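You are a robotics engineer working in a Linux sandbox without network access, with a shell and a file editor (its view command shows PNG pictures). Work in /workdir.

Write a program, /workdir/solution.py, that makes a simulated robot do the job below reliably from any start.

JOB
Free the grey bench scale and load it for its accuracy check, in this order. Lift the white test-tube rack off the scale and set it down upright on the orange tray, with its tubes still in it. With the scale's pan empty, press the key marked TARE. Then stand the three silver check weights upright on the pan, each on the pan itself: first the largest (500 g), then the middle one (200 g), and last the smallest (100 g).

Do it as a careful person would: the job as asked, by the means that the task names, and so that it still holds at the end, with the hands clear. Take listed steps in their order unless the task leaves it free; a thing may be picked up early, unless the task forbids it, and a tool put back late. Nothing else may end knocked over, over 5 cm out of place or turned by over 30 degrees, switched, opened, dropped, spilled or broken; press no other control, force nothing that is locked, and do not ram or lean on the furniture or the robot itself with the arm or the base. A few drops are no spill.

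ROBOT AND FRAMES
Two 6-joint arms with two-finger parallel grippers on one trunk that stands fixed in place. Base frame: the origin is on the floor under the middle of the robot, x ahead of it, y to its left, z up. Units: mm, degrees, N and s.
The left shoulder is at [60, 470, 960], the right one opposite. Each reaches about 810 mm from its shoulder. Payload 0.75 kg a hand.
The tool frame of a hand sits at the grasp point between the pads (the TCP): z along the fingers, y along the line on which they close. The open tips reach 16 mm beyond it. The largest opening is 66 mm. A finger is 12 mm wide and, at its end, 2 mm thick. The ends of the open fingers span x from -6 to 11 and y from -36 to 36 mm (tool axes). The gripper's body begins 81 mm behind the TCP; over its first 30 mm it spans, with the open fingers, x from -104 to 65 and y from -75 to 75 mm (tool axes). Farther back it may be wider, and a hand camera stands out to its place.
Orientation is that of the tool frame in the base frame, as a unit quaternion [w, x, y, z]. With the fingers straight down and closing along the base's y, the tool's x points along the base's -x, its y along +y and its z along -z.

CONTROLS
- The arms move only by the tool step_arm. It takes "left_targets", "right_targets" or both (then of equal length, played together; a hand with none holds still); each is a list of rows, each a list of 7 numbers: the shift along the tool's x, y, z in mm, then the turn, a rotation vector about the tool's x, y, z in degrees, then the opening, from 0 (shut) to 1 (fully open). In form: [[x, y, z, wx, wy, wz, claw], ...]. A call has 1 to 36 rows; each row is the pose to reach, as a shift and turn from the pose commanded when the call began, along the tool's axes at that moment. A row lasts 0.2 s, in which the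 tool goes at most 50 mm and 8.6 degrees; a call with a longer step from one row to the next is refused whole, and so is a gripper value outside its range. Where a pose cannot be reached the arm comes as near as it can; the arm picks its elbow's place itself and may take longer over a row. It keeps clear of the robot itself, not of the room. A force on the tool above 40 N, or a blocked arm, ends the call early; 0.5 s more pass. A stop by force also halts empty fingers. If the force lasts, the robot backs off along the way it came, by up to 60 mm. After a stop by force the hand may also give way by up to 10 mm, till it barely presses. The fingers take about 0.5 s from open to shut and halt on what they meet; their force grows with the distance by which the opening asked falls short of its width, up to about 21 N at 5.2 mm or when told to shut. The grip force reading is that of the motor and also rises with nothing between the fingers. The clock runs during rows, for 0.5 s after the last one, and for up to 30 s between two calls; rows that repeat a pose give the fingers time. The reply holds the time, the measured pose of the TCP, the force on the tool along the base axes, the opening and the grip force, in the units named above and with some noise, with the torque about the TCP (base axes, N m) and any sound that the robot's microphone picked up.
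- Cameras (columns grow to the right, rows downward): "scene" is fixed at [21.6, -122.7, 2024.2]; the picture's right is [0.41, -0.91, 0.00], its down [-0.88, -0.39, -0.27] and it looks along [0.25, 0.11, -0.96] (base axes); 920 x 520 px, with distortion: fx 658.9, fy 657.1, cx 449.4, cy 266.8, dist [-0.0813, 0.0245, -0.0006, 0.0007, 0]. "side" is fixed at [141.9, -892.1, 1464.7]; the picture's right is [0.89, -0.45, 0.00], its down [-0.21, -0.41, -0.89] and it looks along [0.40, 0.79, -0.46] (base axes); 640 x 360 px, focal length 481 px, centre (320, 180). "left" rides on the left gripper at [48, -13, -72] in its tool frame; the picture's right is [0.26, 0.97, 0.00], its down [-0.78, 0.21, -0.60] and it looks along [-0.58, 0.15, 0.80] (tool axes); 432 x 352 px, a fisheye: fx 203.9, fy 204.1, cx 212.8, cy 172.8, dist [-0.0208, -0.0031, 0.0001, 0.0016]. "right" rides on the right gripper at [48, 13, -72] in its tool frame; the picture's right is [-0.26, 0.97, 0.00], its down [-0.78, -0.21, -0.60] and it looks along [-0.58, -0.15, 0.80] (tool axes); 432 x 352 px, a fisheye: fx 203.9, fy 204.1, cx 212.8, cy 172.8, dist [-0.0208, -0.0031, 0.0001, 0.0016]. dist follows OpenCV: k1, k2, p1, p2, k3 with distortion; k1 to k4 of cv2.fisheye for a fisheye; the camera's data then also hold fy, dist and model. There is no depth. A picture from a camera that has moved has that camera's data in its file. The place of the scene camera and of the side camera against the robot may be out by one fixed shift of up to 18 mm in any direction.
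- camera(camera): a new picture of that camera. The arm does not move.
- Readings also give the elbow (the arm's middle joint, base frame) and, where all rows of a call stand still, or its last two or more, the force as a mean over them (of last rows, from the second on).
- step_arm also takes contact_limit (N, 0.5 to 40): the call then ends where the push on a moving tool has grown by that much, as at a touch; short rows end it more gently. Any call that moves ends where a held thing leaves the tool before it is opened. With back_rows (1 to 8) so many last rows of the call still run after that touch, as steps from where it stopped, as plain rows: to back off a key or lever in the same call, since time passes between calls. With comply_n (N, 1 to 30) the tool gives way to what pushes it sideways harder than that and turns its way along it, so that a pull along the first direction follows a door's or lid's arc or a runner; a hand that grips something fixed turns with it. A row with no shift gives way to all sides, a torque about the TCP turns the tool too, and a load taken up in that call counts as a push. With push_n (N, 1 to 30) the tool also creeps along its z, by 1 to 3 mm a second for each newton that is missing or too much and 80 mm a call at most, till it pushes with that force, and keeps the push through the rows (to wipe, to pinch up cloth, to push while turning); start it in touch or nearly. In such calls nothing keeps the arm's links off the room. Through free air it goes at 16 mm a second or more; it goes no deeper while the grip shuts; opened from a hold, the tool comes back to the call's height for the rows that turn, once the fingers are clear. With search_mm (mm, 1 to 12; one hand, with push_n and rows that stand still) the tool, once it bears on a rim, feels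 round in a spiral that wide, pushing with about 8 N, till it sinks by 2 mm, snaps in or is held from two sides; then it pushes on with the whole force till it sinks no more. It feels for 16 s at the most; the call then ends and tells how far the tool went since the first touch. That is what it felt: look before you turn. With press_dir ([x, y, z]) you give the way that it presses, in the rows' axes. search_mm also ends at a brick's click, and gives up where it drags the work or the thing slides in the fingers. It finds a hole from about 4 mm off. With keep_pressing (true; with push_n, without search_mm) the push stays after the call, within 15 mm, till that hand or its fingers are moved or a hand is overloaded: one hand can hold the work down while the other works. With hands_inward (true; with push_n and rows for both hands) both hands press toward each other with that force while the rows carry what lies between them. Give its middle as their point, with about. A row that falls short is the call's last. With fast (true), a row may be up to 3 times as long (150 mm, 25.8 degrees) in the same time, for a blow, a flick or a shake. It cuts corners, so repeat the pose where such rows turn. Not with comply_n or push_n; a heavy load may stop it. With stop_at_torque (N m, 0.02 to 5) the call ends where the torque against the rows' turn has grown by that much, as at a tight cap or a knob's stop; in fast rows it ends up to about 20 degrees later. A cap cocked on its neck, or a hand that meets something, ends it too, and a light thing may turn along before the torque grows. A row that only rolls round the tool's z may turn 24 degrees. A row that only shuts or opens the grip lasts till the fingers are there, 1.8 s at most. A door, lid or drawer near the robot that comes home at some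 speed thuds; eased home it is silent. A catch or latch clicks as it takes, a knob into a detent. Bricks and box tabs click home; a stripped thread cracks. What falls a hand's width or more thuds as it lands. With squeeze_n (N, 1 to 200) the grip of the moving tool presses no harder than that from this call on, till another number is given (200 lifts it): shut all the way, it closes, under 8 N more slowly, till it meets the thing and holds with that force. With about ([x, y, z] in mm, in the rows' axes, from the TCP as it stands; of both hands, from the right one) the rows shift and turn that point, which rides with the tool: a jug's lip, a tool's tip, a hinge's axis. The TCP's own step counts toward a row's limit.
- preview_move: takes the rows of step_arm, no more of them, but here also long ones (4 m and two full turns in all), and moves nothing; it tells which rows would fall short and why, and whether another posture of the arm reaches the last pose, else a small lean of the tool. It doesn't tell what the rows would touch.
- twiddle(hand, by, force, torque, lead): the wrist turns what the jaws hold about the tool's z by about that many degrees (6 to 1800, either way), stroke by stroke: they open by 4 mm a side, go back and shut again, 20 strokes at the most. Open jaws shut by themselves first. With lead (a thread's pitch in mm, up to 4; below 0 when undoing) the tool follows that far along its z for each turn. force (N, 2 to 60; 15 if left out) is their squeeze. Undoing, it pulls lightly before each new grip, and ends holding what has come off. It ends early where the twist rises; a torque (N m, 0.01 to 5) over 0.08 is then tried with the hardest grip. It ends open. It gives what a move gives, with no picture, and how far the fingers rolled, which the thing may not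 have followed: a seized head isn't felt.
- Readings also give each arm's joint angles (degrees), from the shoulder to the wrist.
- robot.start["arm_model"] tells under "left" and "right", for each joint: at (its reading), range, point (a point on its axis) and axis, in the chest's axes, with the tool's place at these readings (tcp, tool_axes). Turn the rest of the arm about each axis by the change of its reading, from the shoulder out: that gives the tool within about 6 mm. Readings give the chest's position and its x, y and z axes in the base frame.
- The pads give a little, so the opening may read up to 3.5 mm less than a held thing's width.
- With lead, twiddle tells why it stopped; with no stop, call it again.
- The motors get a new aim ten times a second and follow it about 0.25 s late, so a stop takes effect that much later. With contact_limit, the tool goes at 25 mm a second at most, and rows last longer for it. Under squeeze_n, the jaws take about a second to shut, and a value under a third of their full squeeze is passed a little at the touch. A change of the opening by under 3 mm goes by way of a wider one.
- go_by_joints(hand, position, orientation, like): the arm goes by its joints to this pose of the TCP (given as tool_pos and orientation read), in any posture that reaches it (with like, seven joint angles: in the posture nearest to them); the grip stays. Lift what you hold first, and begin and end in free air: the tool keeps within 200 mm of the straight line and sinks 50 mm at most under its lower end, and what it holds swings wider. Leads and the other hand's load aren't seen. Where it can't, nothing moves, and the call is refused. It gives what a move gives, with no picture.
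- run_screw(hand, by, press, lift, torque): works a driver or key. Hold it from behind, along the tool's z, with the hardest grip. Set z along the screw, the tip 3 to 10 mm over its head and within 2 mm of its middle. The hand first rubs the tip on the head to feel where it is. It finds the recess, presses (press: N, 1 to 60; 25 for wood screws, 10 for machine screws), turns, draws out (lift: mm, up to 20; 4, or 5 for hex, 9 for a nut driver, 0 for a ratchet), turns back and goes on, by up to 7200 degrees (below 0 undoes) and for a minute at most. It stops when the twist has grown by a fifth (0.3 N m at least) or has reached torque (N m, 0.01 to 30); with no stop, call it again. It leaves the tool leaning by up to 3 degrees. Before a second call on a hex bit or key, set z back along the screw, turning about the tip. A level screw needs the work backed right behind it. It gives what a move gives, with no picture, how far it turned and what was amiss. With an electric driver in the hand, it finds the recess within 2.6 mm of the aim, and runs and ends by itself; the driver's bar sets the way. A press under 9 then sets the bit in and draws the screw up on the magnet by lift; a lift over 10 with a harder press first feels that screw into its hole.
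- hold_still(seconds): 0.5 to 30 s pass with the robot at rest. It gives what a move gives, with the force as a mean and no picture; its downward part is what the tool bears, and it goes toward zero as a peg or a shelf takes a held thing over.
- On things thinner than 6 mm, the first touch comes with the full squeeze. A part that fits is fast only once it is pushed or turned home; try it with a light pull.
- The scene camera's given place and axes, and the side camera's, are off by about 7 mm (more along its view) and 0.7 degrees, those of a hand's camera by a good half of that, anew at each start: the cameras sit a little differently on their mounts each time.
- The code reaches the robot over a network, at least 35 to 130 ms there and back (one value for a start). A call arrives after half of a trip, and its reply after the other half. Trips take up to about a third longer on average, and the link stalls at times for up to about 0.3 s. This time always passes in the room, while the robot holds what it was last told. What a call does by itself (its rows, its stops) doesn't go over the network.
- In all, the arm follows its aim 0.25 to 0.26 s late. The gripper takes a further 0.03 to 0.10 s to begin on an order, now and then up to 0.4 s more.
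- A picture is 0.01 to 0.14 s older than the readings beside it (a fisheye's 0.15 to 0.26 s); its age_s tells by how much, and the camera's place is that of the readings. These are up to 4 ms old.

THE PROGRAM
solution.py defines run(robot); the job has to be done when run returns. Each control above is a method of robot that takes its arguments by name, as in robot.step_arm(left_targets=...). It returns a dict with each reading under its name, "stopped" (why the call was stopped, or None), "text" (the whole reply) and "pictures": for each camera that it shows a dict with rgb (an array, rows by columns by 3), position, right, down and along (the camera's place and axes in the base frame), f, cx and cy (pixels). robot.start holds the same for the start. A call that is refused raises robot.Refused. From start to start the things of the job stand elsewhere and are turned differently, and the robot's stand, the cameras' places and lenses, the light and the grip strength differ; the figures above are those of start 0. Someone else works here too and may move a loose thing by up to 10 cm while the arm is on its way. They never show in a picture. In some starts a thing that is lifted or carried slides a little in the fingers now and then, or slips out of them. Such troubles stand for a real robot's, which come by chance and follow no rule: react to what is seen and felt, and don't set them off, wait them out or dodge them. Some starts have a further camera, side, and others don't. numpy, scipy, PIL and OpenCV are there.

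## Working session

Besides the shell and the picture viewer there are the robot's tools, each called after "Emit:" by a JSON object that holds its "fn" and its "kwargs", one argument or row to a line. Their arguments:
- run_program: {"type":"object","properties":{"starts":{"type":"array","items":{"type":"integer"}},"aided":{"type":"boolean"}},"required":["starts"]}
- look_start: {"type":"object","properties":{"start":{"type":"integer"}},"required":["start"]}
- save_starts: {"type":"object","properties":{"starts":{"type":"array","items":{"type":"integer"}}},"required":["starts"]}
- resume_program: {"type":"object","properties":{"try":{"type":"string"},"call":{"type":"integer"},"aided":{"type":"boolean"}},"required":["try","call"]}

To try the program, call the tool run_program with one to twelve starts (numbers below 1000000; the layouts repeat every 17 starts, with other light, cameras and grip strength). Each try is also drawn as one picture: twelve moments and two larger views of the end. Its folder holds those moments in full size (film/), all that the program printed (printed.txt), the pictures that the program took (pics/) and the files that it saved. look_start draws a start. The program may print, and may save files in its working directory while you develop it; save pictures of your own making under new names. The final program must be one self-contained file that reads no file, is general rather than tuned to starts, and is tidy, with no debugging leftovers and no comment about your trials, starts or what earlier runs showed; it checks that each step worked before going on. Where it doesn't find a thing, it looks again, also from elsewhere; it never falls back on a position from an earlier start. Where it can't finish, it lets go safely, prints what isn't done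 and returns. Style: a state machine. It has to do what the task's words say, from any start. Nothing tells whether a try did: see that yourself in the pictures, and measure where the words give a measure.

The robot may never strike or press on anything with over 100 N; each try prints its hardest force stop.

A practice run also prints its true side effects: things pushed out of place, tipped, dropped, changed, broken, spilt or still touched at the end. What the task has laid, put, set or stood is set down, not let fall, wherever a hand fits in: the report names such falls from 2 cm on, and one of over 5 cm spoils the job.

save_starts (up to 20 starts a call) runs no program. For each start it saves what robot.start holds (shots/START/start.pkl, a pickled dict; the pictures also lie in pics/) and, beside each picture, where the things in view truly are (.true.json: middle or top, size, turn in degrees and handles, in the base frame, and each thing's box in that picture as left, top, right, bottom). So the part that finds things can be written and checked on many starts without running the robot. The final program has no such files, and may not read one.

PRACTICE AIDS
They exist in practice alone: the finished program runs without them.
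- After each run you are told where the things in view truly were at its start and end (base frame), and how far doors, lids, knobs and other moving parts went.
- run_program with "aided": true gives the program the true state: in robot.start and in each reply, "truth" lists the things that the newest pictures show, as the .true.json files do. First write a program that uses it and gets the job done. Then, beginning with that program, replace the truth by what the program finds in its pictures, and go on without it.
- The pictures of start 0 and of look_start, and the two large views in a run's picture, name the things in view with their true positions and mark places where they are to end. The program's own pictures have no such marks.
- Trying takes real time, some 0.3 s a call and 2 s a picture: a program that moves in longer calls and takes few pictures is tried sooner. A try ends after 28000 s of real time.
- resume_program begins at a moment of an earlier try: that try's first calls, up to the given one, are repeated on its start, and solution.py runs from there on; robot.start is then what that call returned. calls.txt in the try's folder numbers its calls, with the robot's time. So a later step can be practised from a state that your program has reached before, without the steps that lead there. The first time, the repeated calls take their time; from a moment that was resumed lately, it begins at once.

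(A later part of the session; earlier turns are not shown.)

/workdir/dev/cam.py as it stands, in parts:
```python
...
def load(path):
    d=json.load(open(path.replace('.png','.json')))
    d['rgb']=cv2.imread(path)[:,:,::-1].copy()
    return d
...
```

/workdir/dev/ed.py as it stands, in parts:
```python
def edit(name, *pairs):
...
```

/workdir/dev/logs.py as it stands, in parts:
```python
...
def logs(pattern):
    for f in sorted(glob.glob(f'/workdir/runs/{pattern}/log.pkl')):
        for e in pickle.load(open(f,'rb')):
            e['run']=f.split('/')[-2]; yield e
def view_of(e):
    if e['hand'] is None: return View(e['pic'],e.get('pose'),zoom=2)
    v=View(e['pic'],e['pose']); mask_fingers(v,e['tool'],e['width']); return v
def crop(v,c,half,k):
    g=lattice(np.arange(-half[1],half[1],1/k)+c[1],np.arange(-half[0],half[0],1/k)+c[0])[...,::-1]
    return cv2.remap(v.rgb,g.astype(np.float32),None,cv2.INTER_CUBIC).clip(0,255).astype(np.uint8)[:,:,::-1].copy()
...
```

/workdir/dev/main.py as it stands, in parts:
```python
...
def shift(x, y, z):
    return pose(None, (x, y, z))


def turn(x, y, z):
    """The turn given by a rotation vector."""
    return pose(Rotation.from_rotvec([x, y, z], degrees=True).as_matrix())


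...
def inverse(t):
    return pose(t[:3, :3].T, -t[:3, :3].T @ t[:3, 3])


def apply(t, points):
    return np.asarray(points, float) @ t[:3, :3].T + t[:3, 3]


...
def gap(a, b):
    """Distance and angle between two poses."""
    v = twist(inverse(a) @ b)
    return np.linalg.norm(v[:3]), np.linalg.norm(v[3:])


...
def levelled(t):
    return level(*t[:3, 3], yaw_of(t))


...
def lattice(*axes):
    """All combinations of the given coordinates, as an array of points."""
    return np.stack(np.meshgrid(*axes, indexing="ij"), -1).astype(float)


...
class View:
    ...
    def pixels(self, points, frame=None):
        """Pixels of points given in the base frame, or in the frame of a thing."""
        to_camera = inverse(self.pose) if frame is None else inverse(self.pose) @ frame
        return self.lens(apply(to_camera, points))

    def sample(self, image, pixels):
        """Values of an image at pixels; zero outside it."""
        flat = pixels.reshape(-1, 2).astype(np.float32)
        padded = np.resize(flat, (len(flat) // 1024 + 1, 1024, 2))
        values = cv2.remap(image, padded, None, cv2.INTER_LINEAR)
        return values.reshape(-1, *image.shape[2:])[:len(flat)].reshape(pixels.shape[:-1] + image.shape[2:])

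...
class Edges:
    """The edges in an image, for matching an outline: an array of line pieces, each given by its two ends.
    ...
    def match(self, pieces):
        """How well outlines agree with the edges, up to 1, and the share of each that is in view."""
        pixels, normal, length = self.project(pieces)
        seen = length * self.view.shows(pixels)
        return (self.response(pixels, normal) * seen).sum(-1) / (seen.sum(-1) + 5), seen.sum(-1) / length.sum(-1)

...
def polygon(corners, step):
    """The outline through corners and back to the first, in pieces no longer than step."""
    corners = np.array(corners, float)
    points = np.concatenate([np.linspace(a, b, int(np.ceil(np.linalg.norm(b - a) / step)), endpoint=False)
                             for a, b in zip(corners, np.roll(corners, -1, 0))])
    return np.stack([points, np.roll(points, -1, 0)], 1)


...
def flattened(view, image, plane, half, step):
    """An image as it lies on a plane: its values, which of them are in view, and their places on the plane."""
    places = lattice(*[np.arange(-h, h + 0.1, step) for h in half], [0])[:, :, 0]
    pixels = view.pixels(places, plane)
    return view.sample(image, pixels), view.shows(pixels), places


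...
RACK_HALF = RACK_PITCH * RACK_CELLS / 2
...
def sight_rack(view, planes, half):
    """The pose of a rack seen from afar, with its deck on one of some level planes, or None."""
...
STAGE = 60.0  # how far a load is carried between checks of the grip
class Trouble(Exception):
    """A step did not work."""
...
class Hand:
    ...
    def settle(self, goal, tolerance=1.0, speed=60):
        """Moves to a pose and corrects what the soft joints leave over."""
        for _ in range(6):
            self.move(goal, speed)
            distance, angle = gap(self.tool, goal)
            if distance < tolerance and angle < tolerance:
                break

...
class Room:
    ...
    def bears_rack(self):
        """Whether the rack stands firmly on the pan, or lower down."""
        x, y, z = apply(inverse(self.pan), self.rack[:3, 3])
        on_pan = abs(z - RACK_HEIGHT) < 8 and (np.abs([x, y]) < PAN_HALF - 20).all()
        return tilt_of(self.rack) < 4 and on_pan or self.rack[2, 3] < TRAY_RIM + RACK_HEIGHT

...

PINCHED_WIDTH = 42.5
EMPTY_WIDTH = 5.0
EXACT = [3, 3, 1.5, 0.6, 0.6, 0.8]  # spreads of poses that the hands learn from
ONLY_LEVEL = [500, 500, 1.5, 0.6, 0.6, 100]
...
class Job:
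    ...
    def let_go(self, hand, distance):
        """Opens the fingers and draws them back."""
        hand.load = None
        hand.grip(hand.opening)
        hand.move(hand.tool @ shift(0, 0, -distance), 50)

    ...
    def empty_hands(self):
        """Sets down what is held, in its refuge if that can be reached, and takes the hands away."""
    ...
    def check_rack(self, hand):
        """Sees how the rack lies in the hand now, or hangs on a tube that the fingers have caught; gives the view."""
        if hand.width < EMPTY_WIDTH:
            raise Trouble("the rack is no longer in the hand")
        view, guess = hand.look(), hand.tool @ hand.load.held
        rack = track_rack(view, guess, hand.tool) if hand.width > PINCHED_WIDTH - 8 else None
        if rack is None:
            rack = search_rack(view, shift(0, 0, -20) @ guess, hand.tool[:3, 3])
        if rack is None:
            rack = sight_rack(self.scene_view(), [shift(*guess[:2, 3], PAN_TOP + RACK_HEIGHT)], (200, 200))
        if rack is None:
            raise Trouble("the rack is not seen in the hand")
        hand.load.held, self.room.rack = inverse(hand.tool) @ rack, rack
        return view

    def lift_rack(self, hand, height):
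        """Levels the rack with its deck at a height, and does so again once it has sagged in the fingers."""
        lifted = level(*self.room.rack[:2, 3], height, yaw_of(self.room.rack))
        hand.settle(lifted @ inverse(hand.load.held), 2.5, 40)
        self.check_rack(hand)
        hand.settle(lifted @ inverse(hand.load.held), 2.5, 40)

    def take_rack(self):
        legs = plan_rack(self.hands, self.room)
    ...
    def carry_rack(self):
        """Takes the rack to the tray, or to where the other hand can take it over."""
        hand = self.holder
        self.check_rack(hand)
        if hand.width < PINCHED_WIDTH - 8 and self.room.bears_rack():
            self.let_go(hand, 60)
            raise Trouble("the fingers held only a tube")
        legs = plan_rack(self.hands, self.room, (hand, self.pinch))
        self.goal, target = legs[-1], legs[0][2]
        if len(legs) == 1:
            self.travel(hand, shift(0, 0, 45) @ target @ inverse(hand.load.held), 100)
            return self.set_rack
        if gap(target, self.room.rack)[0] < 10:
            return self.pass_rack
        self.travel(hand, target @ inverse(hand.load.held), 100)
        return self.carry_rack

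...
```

View /workdir/dev/a.png

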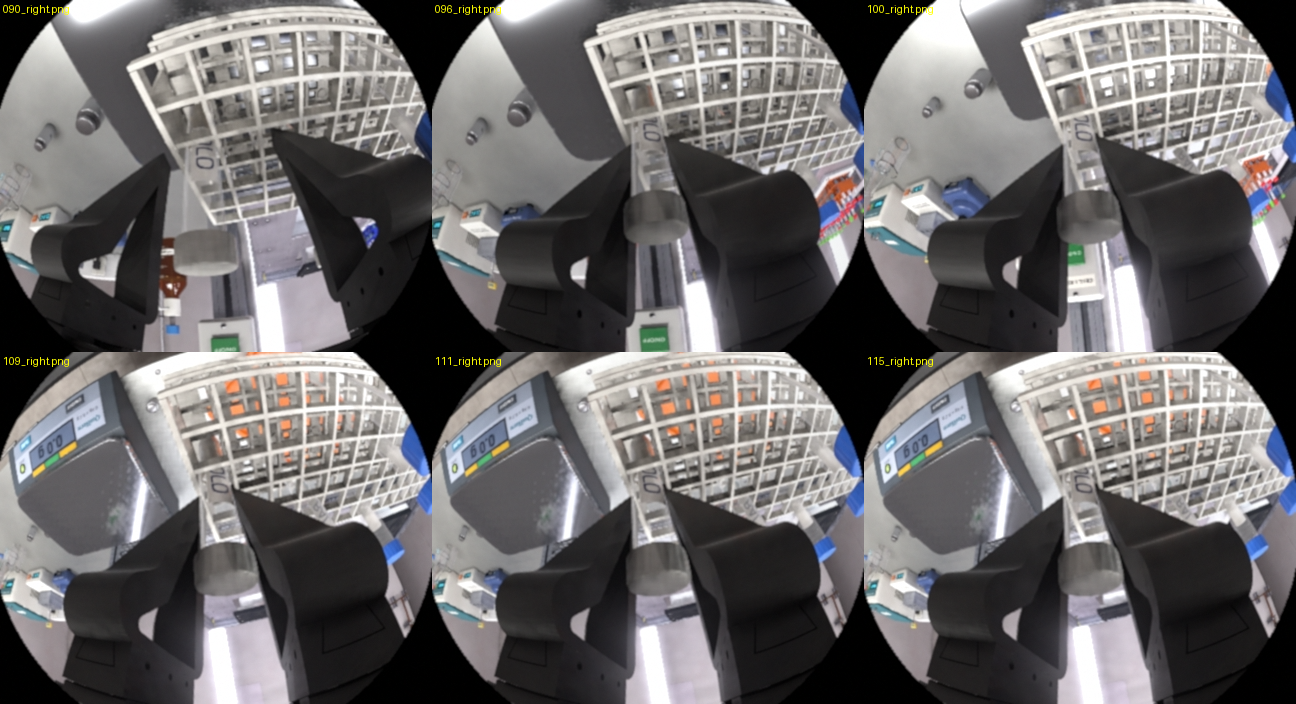

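```bash
cd /workdir; cat > dev/ends.py <<'EOF'
"""Crops of the last scene picture of each try of a run: python dev/ends.py 027"""
import sys, glob, json, re, os
import numpy as np, cv2
from PIL import Image, ImageDraw
tiles=[]
for d in sorted(glob.glob(f'/workdir/runs/{sys.argv[1]}_*')):
    f=sorted(glob.glob(d+'/pics/*_scene.png'))[-1]
    im=np.array(Image.open(f).convert('RGB')).astype(float)
    o=((im[...,0]-im[...,2])/(im[...,0]+25)>0.45)&(im[...,0]>150)&(im[...,1]>0.3*im[...,0])&(im[...,1]<0.75*im[...,0])
    s=cv2.blur(o.astype(np.float32),(150,150)); y,x=np.unravel_index(s.argmax(),s.shape)
    t=Image.open(f).convert('RGB').crop((x-105,y-105,x+105,y+105)).resize((315,315),Image.LANCZOS)
    ImageDraw.Draw(t).text((3,3),d.split('_start')[-1],fill=(255,0,255))
    tiles.append(t)
sheet=Image.new('RGB',(315*4,315*((len(tiles)+3)//4)))
for k,t in enumerate(tiles): sheet.paste(t,(k%4*315,k//4*315))
sheet.save('/workdir/dev/a.png')
EOF
python dev/ends.py 027 && echo ok
```

```text
ok
```

View /workdir/dev/a.png

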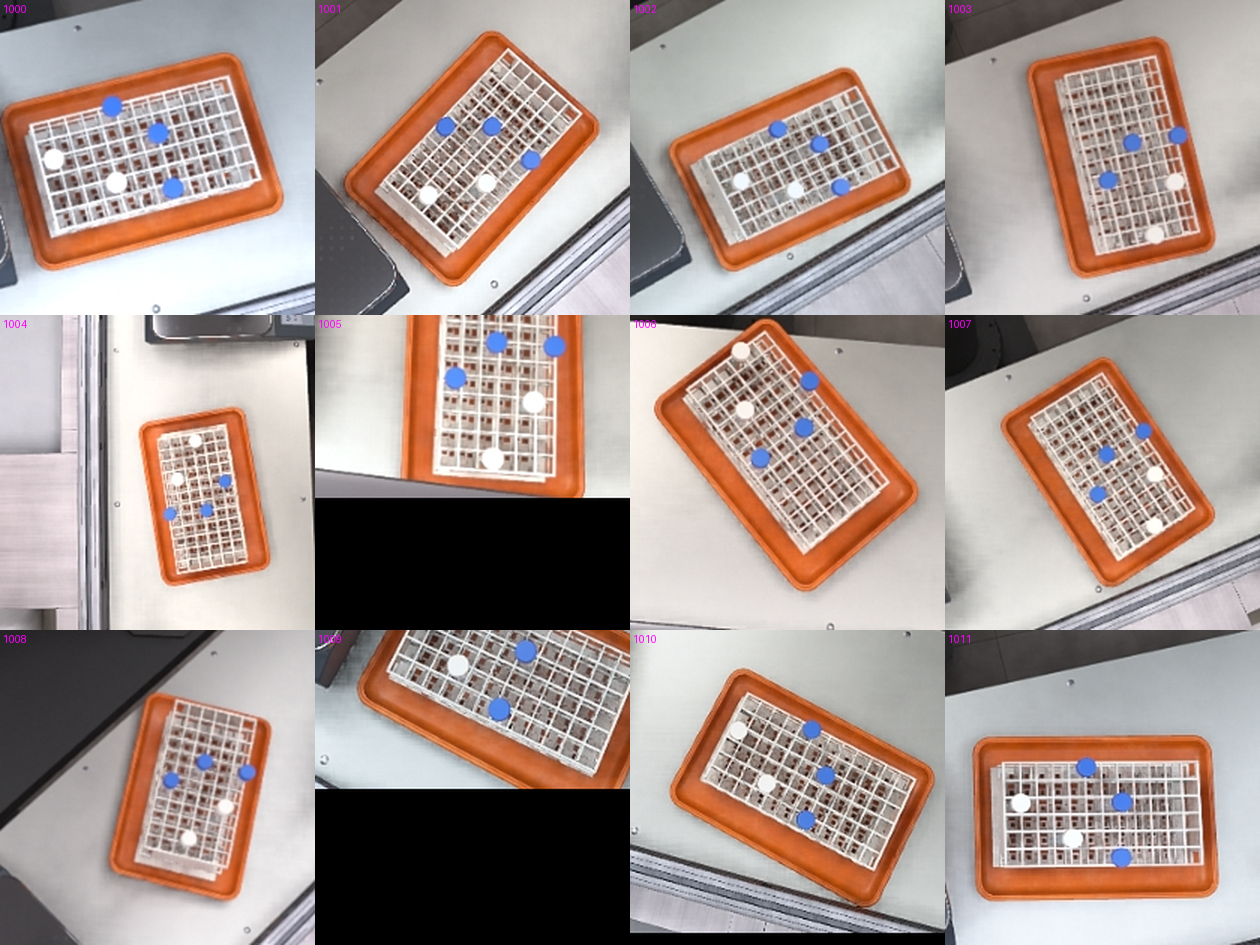

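```bash
cd /workdir; cat dev/logs.py | head -60; cat dev/wrap.py | head -90; cat dev/ed.py
```

```text
import sys,pickle,glob; sys.path.insert(0,'/workdir/dev')
from main import *
np.set_printoptions(precision=1,suppress=True,linewidth=200)
def logs(pattern):
    for f in sorted(glob.glob(f'/workdir/runs/{pattern}/log.pkl')):
        for e in pickle.load(open(f,'rb')):
            e['run']=f.split('/')[-2]; yield e
def view_of(e):
    if e['hand'] is None: return View(e['pic'],e.get('pose'),zoom=2)
    v=View(e['pic'],e['pose']); mask_fingers(v,e['tool'],e['width']); return v
def crop(v,c,half,k):
    g=lattice(np.arange(-half[1],half[1],1/k)+c[1],np.arange(-half[0],half[0],1/k)+c[0])[...,::-1]
    return cv2.remap(v.rgb,g.astype(np.float32),None,cv2.INTER_CUBIC).clip(0,255).astype(np.uint8)[:,:,::-1].copy()
def draw(im,px,c,half,k,col=(0,0,255),r=1):
    for p in px.reshape(-1,2): cv2.circle(im,tuple(int(a) for a in np.round((p-c+half)*k)),r,col,-1)
def sheet(ims,cols,out='/workdir/dev/a.png'):
    ims=ims+[ims[0]*0]*(-len(ims)%cols)
    cv2.imwrite(out,np.vstack([np.hstack(ims[i:i+cols]) for i in range(0,len(ims),cols)]))
def show(run,ns,cols=4,w=432):
    ims=[]
    for e in logs(run):
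        if e['n'] in ns or e['tag'] in ns:
            im=e['pic']['rgb'][:,:,::-1]
            if e['hand'] is None:
                v=view_of(e); P=e['truth'].get('scale pan'); c=v.pixels(np.array(P['top'])-[0,0,60]) if P else np.array([920,520]); im=crop(v,c,(432,352),.5)
            im=im.copy(); cv2.putText(im,f"{e['n']} {e['tag']}",(4,16),0,.5,(0,255,255),1); ims.append(cv2.resize(im,(w,w*352//432)))
    sheet(ims,min(cols,len(ims)))
def steps(run): return pickle.load(open(f'/workdir/runs/{run}/steps.pkl','rb'))
"""dev wrapper: runs main.Job unchanged, logging pictures (and truth, when aided) for offline study"""
import sys,pickle,time,traceback; sys.path.insert(0,'/workdir/dev')
import main
from main import *
LOG=[]; TH={}; N=[0]; STATE=['']; STEPS=[]
def note(rep):
    for t in rep.get('truth') or []: TH[t['name']]=t
import json,os,copy
CFG=json.load(open('/workdir/dev/cfg.json')); JOB=[None]; SNAP={}
def sabotage(s,k):
    """dev only: lets the load go part way through a carry"""
    job=JOB[0]; (key,rows),=k.items(); h=job.holder
    todo=CFG.get('drop',{})
    if h is None or STATE[0] not in('carry_weight','carry_rack') or len(rows)<9: return
    name=h.load.name+('_'+h.name if h.load.name=='rack' else '')
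    if name not in todo: return
    f=todo.pop(name)
    if f<0: f=np.random.default_rng(int(abs(sum(s.start['left_joint angles'])+sum(s.start['right_tool_pos']))*100)+len(name)+int(-f)).uniform(.2,.75)
    i=int(len(rows)*f); print('  sabotage',name,'call',N[0]+1,'row',i,'of',len(rows))
    for r in rows[i:i+2]: r[6]=min(1,(h.width+9)/66)
class Rob:
    def __init__(s,r): s.r=r; s.start=r.start; s.Refused=r.Refused; note(r.start)
    def step_arm(s,**k):
        sabotage(s,k)
        r=s.r.step_arm(**k); N[0]+=1
        STEPS.append(dict(n=N[0],state=STATE[0],**{a:b for a,b in r.items() if a not in('pictures','truth')}))
        if r.get('heard') and STATE[0]!='press_tare': print('  !',N[0],STATE[0],r['heard'])
        if 'short' in r['text'] or 'would meet' in r['text']: print('  !',N[0],STATE[0],[l[:110] for l in r['text'].split('\n') if 'short' in l or 'would meet' in l][:1])
        return r
    def camera(s,**k):
        r=s.r.camera(**k); N[0]+=1; note(r); s.pic=r['pictures'][k['camera']]; return r
class Old:
    def __init__(s,r): s.start=pickle.load(open('/workdir/shots/0/start.pkl','rb'))
def snap(job,name):
    rb=job.link.robot; job.link.robot=None; bd=job.backdrop
    if bd is not None:
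        job.backdrop=copy.copy(bd); job.backdrop.rgb=job.backdrop.clear=None; job.backdrop.grey=bd.grey.astype(np.uint8)
    SNAP[N[0]]=(name,pickle.dumps(job)); job.link.robot=rb; job.backdrop=bd
def run(robot):
    rb=Rob(robot); first=None
    if CFG.get('resume'):
        run_,n=CFG['resume']; first,blob=pickle.load(open(f'/workdir/runs/{run_}/snap.pkl','rb'))[n]
        job=pickle.loads(blob); job.link.robot=rb; N[0]=n
        if 'left_tool_pos' in robot.start: job.link.readings=robot.start
        rb.start=job.link.readings
        for k,v in vars(Job(Old(run_))).items():
            if k not in vars(job): setattr(job,k,v)
    else: job=Job(rb); pickle.dump(robot.start,open('start.pkl','wb'))
    JOB[0]=job
    import copy
    def entry(**k): LOG.append(dict(tag=STATE[0],pic=rb.pic,truth=dict(TH),n=N[0],room=copy.deepcopy(vars(job.room)),**k))
    look=Hand.look; scene=Job.scene_view
    def look2(h,*a,**k):
        v=look(h,*a,**k); entry(hand=h.name,pose=v.pose,tool=h.tool,width=h.width,load=copy.deepcopy(h.load and vars(h.load)),bias=h.bias.copy(),shoulder=h.shoulder.copy()); return v
    learn=Hand.learn; ls=main.least_squares
    def learn2(h,name,*a):
        def ls2(*a,**k): r=ls(*a,**k); MIS.append((name,round(float(np.abs(r.fun).max()),1))); return r
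        main.least_squares=ls2
        try: return learn(h,name,*a)
        finally: main.least_squares=ls
    Hand.learn=learn2; MIS=[]
    def scene2(j):
        v=scene(j); entry(hand=None,pose=v.pose); return v
    Hand.look=look2; Job.scene_view=scene2; trace=[]
    def wrap_state(name):
        f=getattr(Job,name)
        def g(j):
            STATE[0]=name; snap(j,name); trace.append(f'{name}@{N[0]}')
            try: return f(j)
            except Trouble: print(f'[{N[0]}]',end=' '); raise
            except ValueError: print(traceback.format_exc()[-600:]); raise
        g.__name__=name; setattr(Job,name,g); return name,f
    old=[wrap_state(n) for n in dir(Job) if n in ('survey find_weights take_rack carry_rack pass_rack set_rack find_tray press_tare take_weight carry_weight set_weight recover start_over').split()]
    try:
        if first:
            sv=Job.survey; once=[getattr(job,first)]
            def survey(): del job.survey; return once[0]
            job.survey=survey
        job.run()
    except Exception: print(traceback.format_exc()[-900:])
    finally:
        Hand.look=look; Job.scene_view=scene; Hand.learn=learn
        for n,f in old: setattr(Job,n,f)
    print('calls',N[0]); open('trace.txt','w').write(' '.join(trace)+'\n'+str(MIS))
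    pickle.dump(SNAP,open('snap.pkl','wb')); pickle.dump(LOG,open('log.pkl','wb')); pickle.dump(STEPS,open('steps.pkl','wb'))
def edit(name, *pairs):
    p='/workdir/dev/parts/'+name; s=open(p).read()
    for a,b in pairs:
        if isinstance(a,tuple):
            i=s.index(a[0]); j=s.index(a[1],i) if a[1] else len(s); s=s[:i]+b+s[j:]
        else:
            assert s.count(a)==1,(name,a,s.count(a)); s=s.replace(a,b)
    open(p,'w').write(s)
```

```bash
cd /workdir; cat > dev/t_caps.py <<'EOF'
from logs import *
import os
if not os.path.exists('/workdir/dev/caps.pkl'):
    out=[]
    for run in sorted(glob.glob('/workdir/runs/02[0-36]_*')):
        es=[e for e in logs(run.split('/')[-1]) if e['hand'] is None and e['tag']=='find_weights' and e['room']['rack'] is not None]
        if not es: continue
        for e in (es[0],es[-1]):
            v=view_of(e); r=sight_rack(v,[levelled(e['room']['rack'])],(150,150))
            out.append(dict(run=e['run'],pic=e['pic'],pose=e['pose'],hand=None,rack=r,known=e['room']['rack']))
    pickle.dump(out,open('/workdir/dev/caps.pkl','wb'))
D=pickle.load(open('/workdir/dev/caps.pkl','rb'))
print(len(D),sum(d['rack'] is None for d in D))
EOF
cd dev; time python t_caps.py
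```

```text
96 0
real	1m19.224s
user	1m2.367s
sys	0m2.603s
```

```bash
cd /workdir/dev; cat > t_caps2.py <<'EOF'
from logs import *
D=pickle.load(open('/workdir/dev/caps.pkl','rb'))
CAP_RADIUS,CAP_HEIGHT=11.0,53.0
def caps(view,rack,R=CAP_RADIUS):
    flat,seen,places=flattened(view,np.sqrt(view.rgb),rack@shift(0,0,CAP_HEIGHT),RACK_HALF+18,1)
    slopes=np.stack(np.gradient(flat,axis=(0,1)),-1)
    steep=np.linalg.norm(slopes,axis=(2,3)); steep=steep/(steep+0.15)
    r=np.linalg.norm(lattice(*[np.arange(-13,14)]*2),axis=-1)
    ring,core=(np.abs(r-R)<1.2),(r<R-3.5)
    s=cv2.filter2D(steep,-1,ring/ring.sum()-core/core.sum())
    inside=(np.abs(places[...,:2])<RACK_HALF).all(-1)
    pk=(s==ndimage.maximum_filter(s,17))&inside
    o=np.argsort(-s[pk])[:7]
    return s[pk][o],places[pk][o],flat
ims=[]
for k,d in enumerate(D):
    v=view_of(d); s,p,flat=caps(v,d['rack'])
    d['s']=s
    if k<24: ims.append(np.clip(flat**2,0,255).astype(np.uint8)[:,:,::-1].copy())
np.set_printoptions(precision=2)
for a,b in zip(D[::2],D[1::2]): print(a['run'][-8:],a['s'][3:7],b['s'][3:7])
sheet(ims,4)
EOF
time python t_caps2.py
```

```text
_start44 [0.53 0.53 0.22 0.2 ] [0.48 0.46 0.19 0.19]
_start50 [0.5  0.5  0.3  0.21] [0.53 0.51 0.21 0.18]
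_start51 [0.55 0.54 0.27 0.22] [0.5  0.49 0.15 0.14]
_start52 [0.45 0.45 0.23 0.2 ] [0.42 0.4  0.19 0.19]
_start53 [0.52 0.51 0.26 0.17] [0.56 0.56 0.14 0.14]
_start54 [0.55 0.53 0.2  0.19] [0.47 0.44 0.19 0.18]
_start55 [0.53 0.53 0.2  0.18] [0.5  0.49 0.17 0.14]
_start56 [0.57 0.54 0.41 0.39] [0.55 0.55 0.22 0.18]
_start57 [0.61 0.61 0.23 0.2 ] [0.62 0.6  0.25 0.25]
_start58 [0.5  0.5  0.27 0.24] [0.47 0.45 0.18 0.17]
_start59 [0.61 0.6  0.18 0.17] [0.56 0.54 0.2  0.16]
_start60 [0.6  0.59 0.19 0.18] [0.55 0.55 0.24 0.24]
_start52 [0.45 0.45 0.23 0.2 ] [0.43 0.39 0.19 0.17]
_start53 [0.52 0.5  0.26 0.17] [0.57 0.57 0.13 0.13]
_start55 [0.53 0.53 0.2  0.18] [0.52 0.51 0.17 0.15]
_start59 [0.61 0.6  0.18 0.17] [0.56 0.53 0.19 0.19]
_start61 [0.53 0.53 0.22 0.2 ] [0.48 0.45 0.23 0.2 ]
_start62 [0.36 0.22 0.22 0.17] [0.55 0.54 0.22 0.2 ]
_start63 [0.55 0.5  0.35 0.29] [0.46 0.43 0.16 0.15]
_start64 [0.56 0.48 0.47 0.45] [0.4  0.39 0.36 0.33]
_start65 [0.63 0.62 0.19 0.19] [0.56 0.55 0.21 0.21]
_start66 [0.55 0.54 0.23 0.2 ] [0.52 0.47 0.26 0.24]
_start67 [0.53 0.52 0.24 0.23] [0.5  0.47 0.22 0.22]
_start68 [0.59 0.58 0.19 0.18] [0.54 0.53 0.18 0.14]
start100 [0.54 0.53 0.25 0.21] [0.5  0.49 0.21 0.2 ]
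_start64 [0.56 0.48 0.47 0.45] [0.4  0.34 0.33 0.32]
_start66 [0.55 0.54 0.23 0.2 ] [0.49 0.48 0.25 0.24]
_start69 [0.52 0.51 0.19 0.18] [0.46 0.45 0.24 0.2 ]
_start70 [0.52 0.4  0.36 0.32] [0.53 0.25 0.22 0.21]
_start71 [0.46 0.44 0.34 0.29] [0.48 0.45 0.41 0.34]
_start72 [0.56 0.56 0.31 0.22] [0.56 0.54 0.19 0.18]
_start73 [0.47 0.46 0.35 0.33] [0.42 0.41 0.26 0.25]
_start78 [0.5  0.48 0.21 0.19] [0.45 0.44 0.26 0.21]
_start81 [0.57 0.55 0.36 0.25] [0.51 0.5  0.21 0.19]
_start83 [0.57 0.57 0.28 0.25] [0.54 0.54 0.2  0.19]
_start98 [0.5  0.49 0.35 0.33] [0.48 0.45 0.21 0.2 ]
start101 [0.51 0.38 0.27 0.26] [0.55 0.52 0.22 0.19]
start102 [0.57 0.57 0.29 0.28] [0.52 0.51 0.28 0.26]
start103 [0.56 0.55 0.28 0.23] [0.52 0.49 0.2  0.18]
start104 [0.58 0.57 0.22 0.19] [0.55 0.54 0.17 0.14]
start105 [0.6  0.59 0.15 0.14] [0.55 0.54 0.16 0.15]
start106 [0.55 0.53 0.19 0.19] [0.51 0.47 0.24 0.24]
start107 [0.49 0.48 0.43 0.4 ] [0.47 0.44 0.26 0.25]
start108 [0.53 0.51 0.27 0.22] [0.5  0.48 0.21 0.2 ]
start109 [0.43 0.41 0.28 0.24] [0.41 0.39 0.23 0.21]
_start66 [0.55 0.54 0.23 0.2 ] [0.51 0.46 0.26 0.25]
_start70 [0.51 0.4  0.36 0.32] [0.54 0.2  0.2  0.18]
_start98 [0.5  0.49 0.35 0.33] [0.49 0.46 0.21 0.21]
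real	0m12.877s
user	0m8.019s
sys	0m0.518s
```

```bash
cd /workdir/dev; cat > t_caps3.py <<'EOF'
from logs import *
D=pickle.load(open('/workdir/dev/caps.pkl','rb'))
def caps(view,rack,R=11.0,faint=0.1,H=53,ch=0):
    edges=Edges(view,np.sqrt(view.rgb[...,ch] if ch<3 else view.grey),faint,signed=False)
    cap=polygon([R*turn(0,0,a)[:3,0] for a in range(0,360,20)],10)
    places=lattice(*[np.arange(-h,h,1.5) for h in RACK_HALF],[H])
    s=edges.match(apply(rack,places[...,None,:]+cap))[0]
    busy=view.sample(np.linalg.norm(edges.field,axis=-1),view.pixels(places[:,:,0],rack))
    s=s-cv2.blur(busy,(7,7))
    pk=(s==ndimage.maximum_filter(s,11))
    o=np.argsort(-s[pk])[:7]
    return s[pk][o],places[:,:,0][pk][o]
np.set_printoptions(precision=2)
V=[view_of(d) for d in D]
for kw in (dict(),dict(R=10.5),dict(R=10),dict(R=10.5,faint=.05),dict(R=10.5,faint=.2),dict(R=10.5,ch=3),dict(R=10.5,ch=2)):
    S=np.array([caps(v,d['rack'],**kw)[0] for v,d in zip(V,D)])
    print(kw,'5th',np.sort(S[:,4])[:7],np.median(S[:,4]).round(2),'6th',np.sort(S[:,5])[-6:],[D[i]['run'][-3:]+'se'[i%2] for i in np.argsort(S[:,4])[:5]])
EOF
time python t_caps3.py
```

```text
Still running in the background as job /tmp/bash_jobs.1000/8c2832df1809 (pid 10666).
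```

```bash
cat /tmp/bash_jobs.1000/8c2832df1809/stdout /tmp/bash_jobs.1000/8c2832df1809/stderr; free -m; top -bn1 | head -10
```

```text
               total        used        free      shared  buff/cache   available
Mem:            3984        3896          88          13          47          88
Swap:              0           0           0
top - 07:05:39 up 12:05,  0 users,  load average: 3.62, 3.20, 2.95
Tasks: 82 total, 2 running, 79 sleep, 1 d-sleep, 0 stopped, 0 zombie
%Cpu(s):  1.0 us, 40.4 sy,  0.0 ni,  1.9 id,  9.6 wa,  0.0 hi,  0.0 si, 47.1 st 
MiB Mem :   3984.8 total,     75.1 free,   3909.7 used,     45.9 buff/cache     
MiB Swap:      0.0 total,      0.0 free,      0.0 used.     75.1 avail Mem 

  PID USER      PR  NI    VIRT    RES    SHR S  %CPU  %MEM     TIME+ COMMAND
   51 root      20   0       0      0      0 R  53.9   0.0   5:18.72 kswapd0
10669 agent     20   0 4388004   3.7g    668 D  35.9  94.7   3:10.06 python3.13
  445 root      20   0    5564   1076    948 S   3.6   0.0   0:09.81 memfd:sea+
```

```bash
kill -- -$(cat /tmp/bash_jobs.1000/8c2832df1809/pid); sleep 2; cd /workdir/dev; python - <<'EOF'
s=open('t_caps3.py').read()
s=s.replace("V=[view_of(d) for d in D]\n","").replace("caps(v,d['rack'],**kw)[0] for v,d in zip(V,D)","caps(view_of(d),d['rack'],**kw)[0] for d in D").replace("range(0,360,20)","range(0,360,30)").replace("[::1]","")
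s=s.replace("dict(),dict(R=10.5),dict(R=10),dict(R=10.5,faint=.05),dict(R=10.5,faint=.2),dict(R=10.5,ch=3),dict(R=10.5,ch=2)","dict(),dict(R=11.7),dict(R=10.3),dict(ch=3),dict(faint=.2)")
open('t_caps3.py','w').write(s)
EOF
time timeout 550 python -u t_caps3.py
```

```text
{} 5th [0.09 0.13 0.14 0.14 0.19 0.19 0.19] 0.3 6th [0.33 0.33 0.33 0.34 0.34 0.34] ['t64e', 't64e', 't64s', 't64s', '101s']
{'R': 11.7} 5th [0.09 0.14 0.15 0.16 0.16 0.16 0.19] 0.32 6th [0.36 0.37 0.37 0.37 0.38 0.39] ['t64e', 't64s', 't64s', 't64e', 't53s']
{'R': 10.3} 5th [0.1  0.15 0.16 0.16 0.17 0.17 0.17] 0.28 6th [0.32 0.32 0.33 0.33 0.33 0.36] ['t64e', 't64e', 't53s', 't53s', 't64s']
{'ch': 3} 5th [0.12 0.13 0.15 0.15 0.15 0.16 0.16] 0.26 6th [0.31 0.32 0.33 0.33 0.34 0.35] ['t64e', 't64e', 't70e', 't64s', 't64s']
{'faint': 0.2} 5th [0.09 0.12 0.12 0.12 0.16 0.16 0.16] 0.25 6th [0.27 0.28 0.28 0.28 0.29 0.29] ['t64e', 't64s', 't64s', 't64e', 't53s']
real	6m54.883s
user	3m57.548s
sys	0m19.276s
```

```bash
cd /workdir/dev; cat > t_caps4.py <<'EOF'
from logs import *
D=pickle.load(open('/workdir/dev/caps.pkl','rb'))
F=[]
for d in D:
    v=view_of(d); F.append(flattened(v,np.sqrt(v.rgb),d['rack']@shift(0,0,53),RACK_HALF+14,1)[0])
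pickle.dump(F,open('caps_flat.pkl','wb'))
EOF
python t_caps4.py; cat > t_caps5.py <<'EOF'
from logs import *
F=pickle.load(open('caps_flat.pkl','rb')); runs=[d['run'] for d in pickle.load(open('/workdir/dev/caps.pkl','rb'))]
def caps(flat,R=11,k=0.15,core_r=7.5,n=6,w=1.5,cw=1):
    steep=np.linalg.norm(np.gradient(flat,axis=(0,1)),axis=(0,3)); steep=steep/(steep+k)
    z=lattice(*[np.arange(-14,15)]*2)@[1,1j]
    sector=np.floor(np.angle(z)*n/2/np.pi)%n
    mean=lambda m: cv2.filter2D(steep,-1,m/m.sum())
    s=np.min([mean((np.abs(np.abs(z)-R)<w)&(sector==j)) for j in range(n)],0)-cw*mean(np.abs(z)<core_r)
    s=s[14:-14,14:-14]
    pk=(s==ndimage.maximum_filter(s,17))
    return np.sort(s[pk])[::-1][:7]
np.set_printoptions(precision=2)
for kw in (dict(),dict(n=4),dict(n=8),dict(n=3),dict(k=.08),dict(k=.3),dict(core_r=6.5),dict(core_r=8.5),dict(R=11.5),dict(R=10.5),dict(w=1),dict(w=2),dict(cw=1.3),dict(cw=2)):
    S=np.array([caps(f,**kw) for f in F])
    print(kw,'5th',np.sort(S[:,4])[:7],np.median(S[:,4]).round(2),'6th',np.sort(S[:,5])[-5:],[runs[i][-3:]+'se'[i%2] for i in np.argsort(S[:,4])[:5]])
S=np.array([caps(f) for f in F]); o=list(np.argsort(S[:,4])[:8])+list(np.argsort(-S[:,5])[:4])
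sheet([np.clip(F[i]**2,0,255).astype(np.uint8)[:,:,::-1].copy() for i in o],4)
EOF
time python t_caps5.py
```

```text
{} 5th [0.12 0.13 0.13 0.13 0.13 0.14 0.21] 0.46 6th [0.24 0.24 0.29 0.32 0.32] ['t62s', 't53s', 't53s', '101s', 't70e']
{'n': 4} 5th [0.13 0.16 0.16 0.16 0.26 0.26 0.28] 0.48 6th [0.29 0.32 0.35 0.42 0.42] ['t62s', '101s', 't70e', 't70e', 't70s']
{'n': 8} 5th [0.1  0.11 0.12 0.12 0.13 0.14 0.17] 0.46 6th [0.24 0.24 0.3  0.3  0.3 ] ['t62s', 't70e', 't53s', 't53s', 't70e']
{'n': 3} 5th [0.15 0.15 0.16 0.24 0.24 0.26 0.26] 0.49 6th [0.32 0.37 0.4  0.43 0.43] ['t70e', 't70e', 't62s', 't53s', 't53s']
{'k': 0.08} 5th [0.1  0.1  0.1  0.1  0.1  0.12 0.21] 0.4 6th [0.22 0.24 0.29 0.34 0.34] ['t70e', 't62s', 't53s', 't53s', 't70e']
{'k': 0.3} 5th [0.14 0.15 0.15 0.17 0.17 0.18 0.19] 0.48 6th [0.28 0.28 0.29 0.29 0.29] ['t53s', 't53s', 't62s', '101s', 't70e']
{'core_r': 6.5} 5th [0.14 0.14 0.14 0.15 0.16 0.17 0.21] 0.52 6th [0.28 0.28 0.31 0.35 0.35] ['t53s', 't53s', 't62s', 't70e', 't70e']
{'core_r': 8.5} 5th [0.1  0.11 0.11 0.11 0.11 0.12 0.16] 0.4 6th [0.19 0.21 0.28 0.28 0.28] ['t62s', 't70e', 't53s', '101s', 't53s']
{'R': 11.5} 5th [0.12 0.13 0.13 0.13 0.13 0.13 0.22] 0.47 6th [0.24 0.26 0.3  0.35 0.36] ['t62s', 't53s', 't53s', 't70e', 't70e']
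{'R': 10.5} 5th [0.12 0.12 0.12 0.14 0.15 0.16 0.21] 0.45 6th [0.24 0.24 0.28 0.31 0.31] ['t62s', 't53s', 't53s', 't70e', '101s']
{'w': 1} 5th [0.13 0.14 0.14 0.14 0.15 0.15 0.22] 0.47 6th [0.23 0.24 0.31 0.34 0.34] ['t62s', 't70e', 't53s', 't53s', '101s']
{'w': 2} 5th [0.12 0.12 0.12 0.13 0.13 0.13 0.21] 0.45 6th [0.24 0.24 0.29 0.32 0.32] ['t53s', 't53s', 't70e', 't62s', '101s']
{'cw': 1.3} 5th [-0.04 -0.04 -0.03 -0.02 -0.01  0.04  0.08] 0.36 6th [0.09 0.16 0.16 0.27 0.28] ['t53s', 't53s', 't70e', 't62s', 't70e']
{'cw': 2} 5th [-0.17 -0.16 -0.16 -0.16 -0.14 -0.14 -0.12] 0.09 6th [-0.02  0.    0.    0.13  0.14] ['t70e', 't53s', 't53s', 't70e', '109e']
real	1m32.480s
user	0m58.011s
sys	0m4.274s
```

View /workdir/dev/a.png

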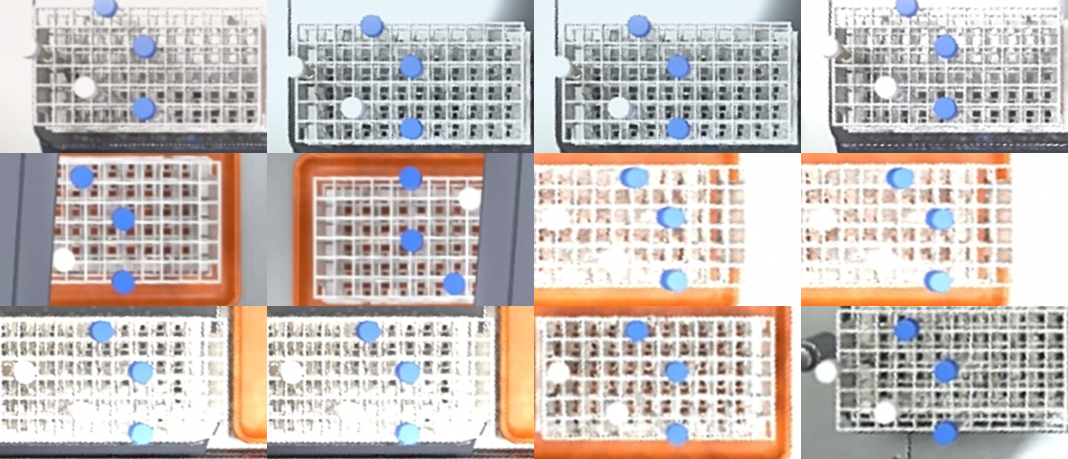

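```bash
cd /workdir/dev; rm -f caps.pkl caps_flat.pkl
python - <<'EOF'
from ed import edit
edit('r_job.py',
("PINCHED_WIDTH = 42.5\n", "PINCHED_WIDTH = 42.5\nTUBE_WIDTH = 34.5  # fingers that shut closer than this have slipped off the rack onto a tube\n"),
("if hand.width > PINCHED_WIDTH - 8 else None", "if hand.width > TUBE_WIDTH else None"),
('''and does so again once it has sagged in the fingers."""''', '''and does so again if it has only sagged in the fingers."""'''),
('''        self.check_rack(hand)
        hand.settle(lifted @ inverse(hand.load.held), 2.5, 40)
''','''        self.check_rack(hand)
        if hand.width > TUBE_WIDTH:
            hand.settle(lifted @ inverse(hand.load.held), 2.5, 40)
'''),
('''        if hand.width < PINCHED_WIDTH - 8 and self.room.bears_rack():
            self.let_go(hand, 60)
            raise Trouble("the fingers held only a tube")
''','''        if hand.width < TUBE_WIDTH and self.room.bears_rack():
            self.let_go(hand, 60)
        elif hand.width < TUBE_WIDTH and gap(self.room.rack, hand.load.refuge)[0] < STAGE:
            self.empty_hands()
        if not hand.load:
            raise Trouble("the fingers held only a tube")
'''))
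EOF
cd ..; sh dev/mk.sh; python - <<'EOF'
import ast,re
s=open('/workdir/dev/main.py').read(); t=ast.parse(s)
names=[]
for n in ast.walk(t):
    if isinstance(n,(ast.FunctionDef,ast.ClassDef)): names.append(n.name)
for n in t.body:
    if isinstance(n,ast.Assign):
        for x in ast.walk(n.targets[0]):
            if isinstance(x,ast.Name): names.append(x.id)
print('once:',[n for n in names if len(re.findall(r'\b'+n+r'\b',s))<2])
L=s.split('\n'); import collections
print(len(L),'lines; >120:',sum(len(l)>120 for l in L))
for i,l in enumerate(L,1):
    if len(l)>120: print(i,len(l),l.strip()[:60])
print('no docstring:',[n.name for n in ast.walk(t) if isinstance(n,ast.FunctionDef) and not ast.get_docstring(n) and len(n.body)>3])
EOF
python -m pyflakes dev/main.py 2>&1 | head; cat dev/mk.sh
```

```text
once: []
1946 lines; >120: 25
214 123 weight = 3 * np.maximum(response[best], 0) * self.view.shows
247 121 scores = cv2.filter2D(flat.astype(np.float32), -1, kernel / 
410 124 locks = sorted((lock for guess in guesses for lock in lock_o
426 122 swings = [turn(0, 0, yaw) @ turn(tilt, 0, 0) @ turn(0, roll,
688 128 """Corrects the readings from a thing in the last picture wh
764 132 links = np.concatenate([np.linspace(wrist, elbow, 11, axis=-
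829 121 cost += (steps * hazard(carried(ways @ hand.load.held, np.mu
901 126 return [block_planes(shift(0, 0, 1090), origin, origin)[2:3]
1007 123 score, tray = track_tray(view, plane @ place, (0, -40, 40) i
1033 127 for hue, mark in ((np.minimum(green, blue) - red, np.zeros(3
1087 125 share = ((centre - middles) * axis).sum(-1, keepdims=True) /
1088 128 hidden = (share[..., 0] > 0) & (np.linalg.norm(middles + sha
1096 125 slope = np.arctan((0.37 * diameter - away * np.cos(span * np
1146 121 guesses = guess[None] if stands(guess) else turned_about(siz
1157 123 """The weights seen from afar, by size; frames holds each on
1166 124 first, second = (unit(apply(place, [0, 0, 0.6 * WEIGHTS[size
1209 125 drops[who] = min(((leaning + rate_pinch(*who, room, bed, 60)
1211 128 meetings = [level(*spot) for spot in itertools.product(range
1275 123 """Other poses for a weight, well inside the bench or the pa
1292 122 """The best of some places for a weight that is held in a gr
1299 123 """The cost and the best way of taking a weight to one of so
1321 121 grips = others = [weight_grips(size, np.arange(0, 360, 7.5),
1590 123 """The poses that a fallen weight may have, on the bench or 
1672 127 """Guides a hand by its pictures down onto one end of the ra
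1874 122 """Tells by the fingers' width whether the weight has slid d
no docstring: ['pose', '__init__', '__init__', '__init__', 'joints', 'look', 'past_disc', '__init__', 'note_fallen', 'choose', 'take_rack', 'pass_rack', 'carry_weight', 'misfit']
python3.13: No module named pyflakes
cat /workdir/dev/parts/*.py > /workdir/dev/main.py
```

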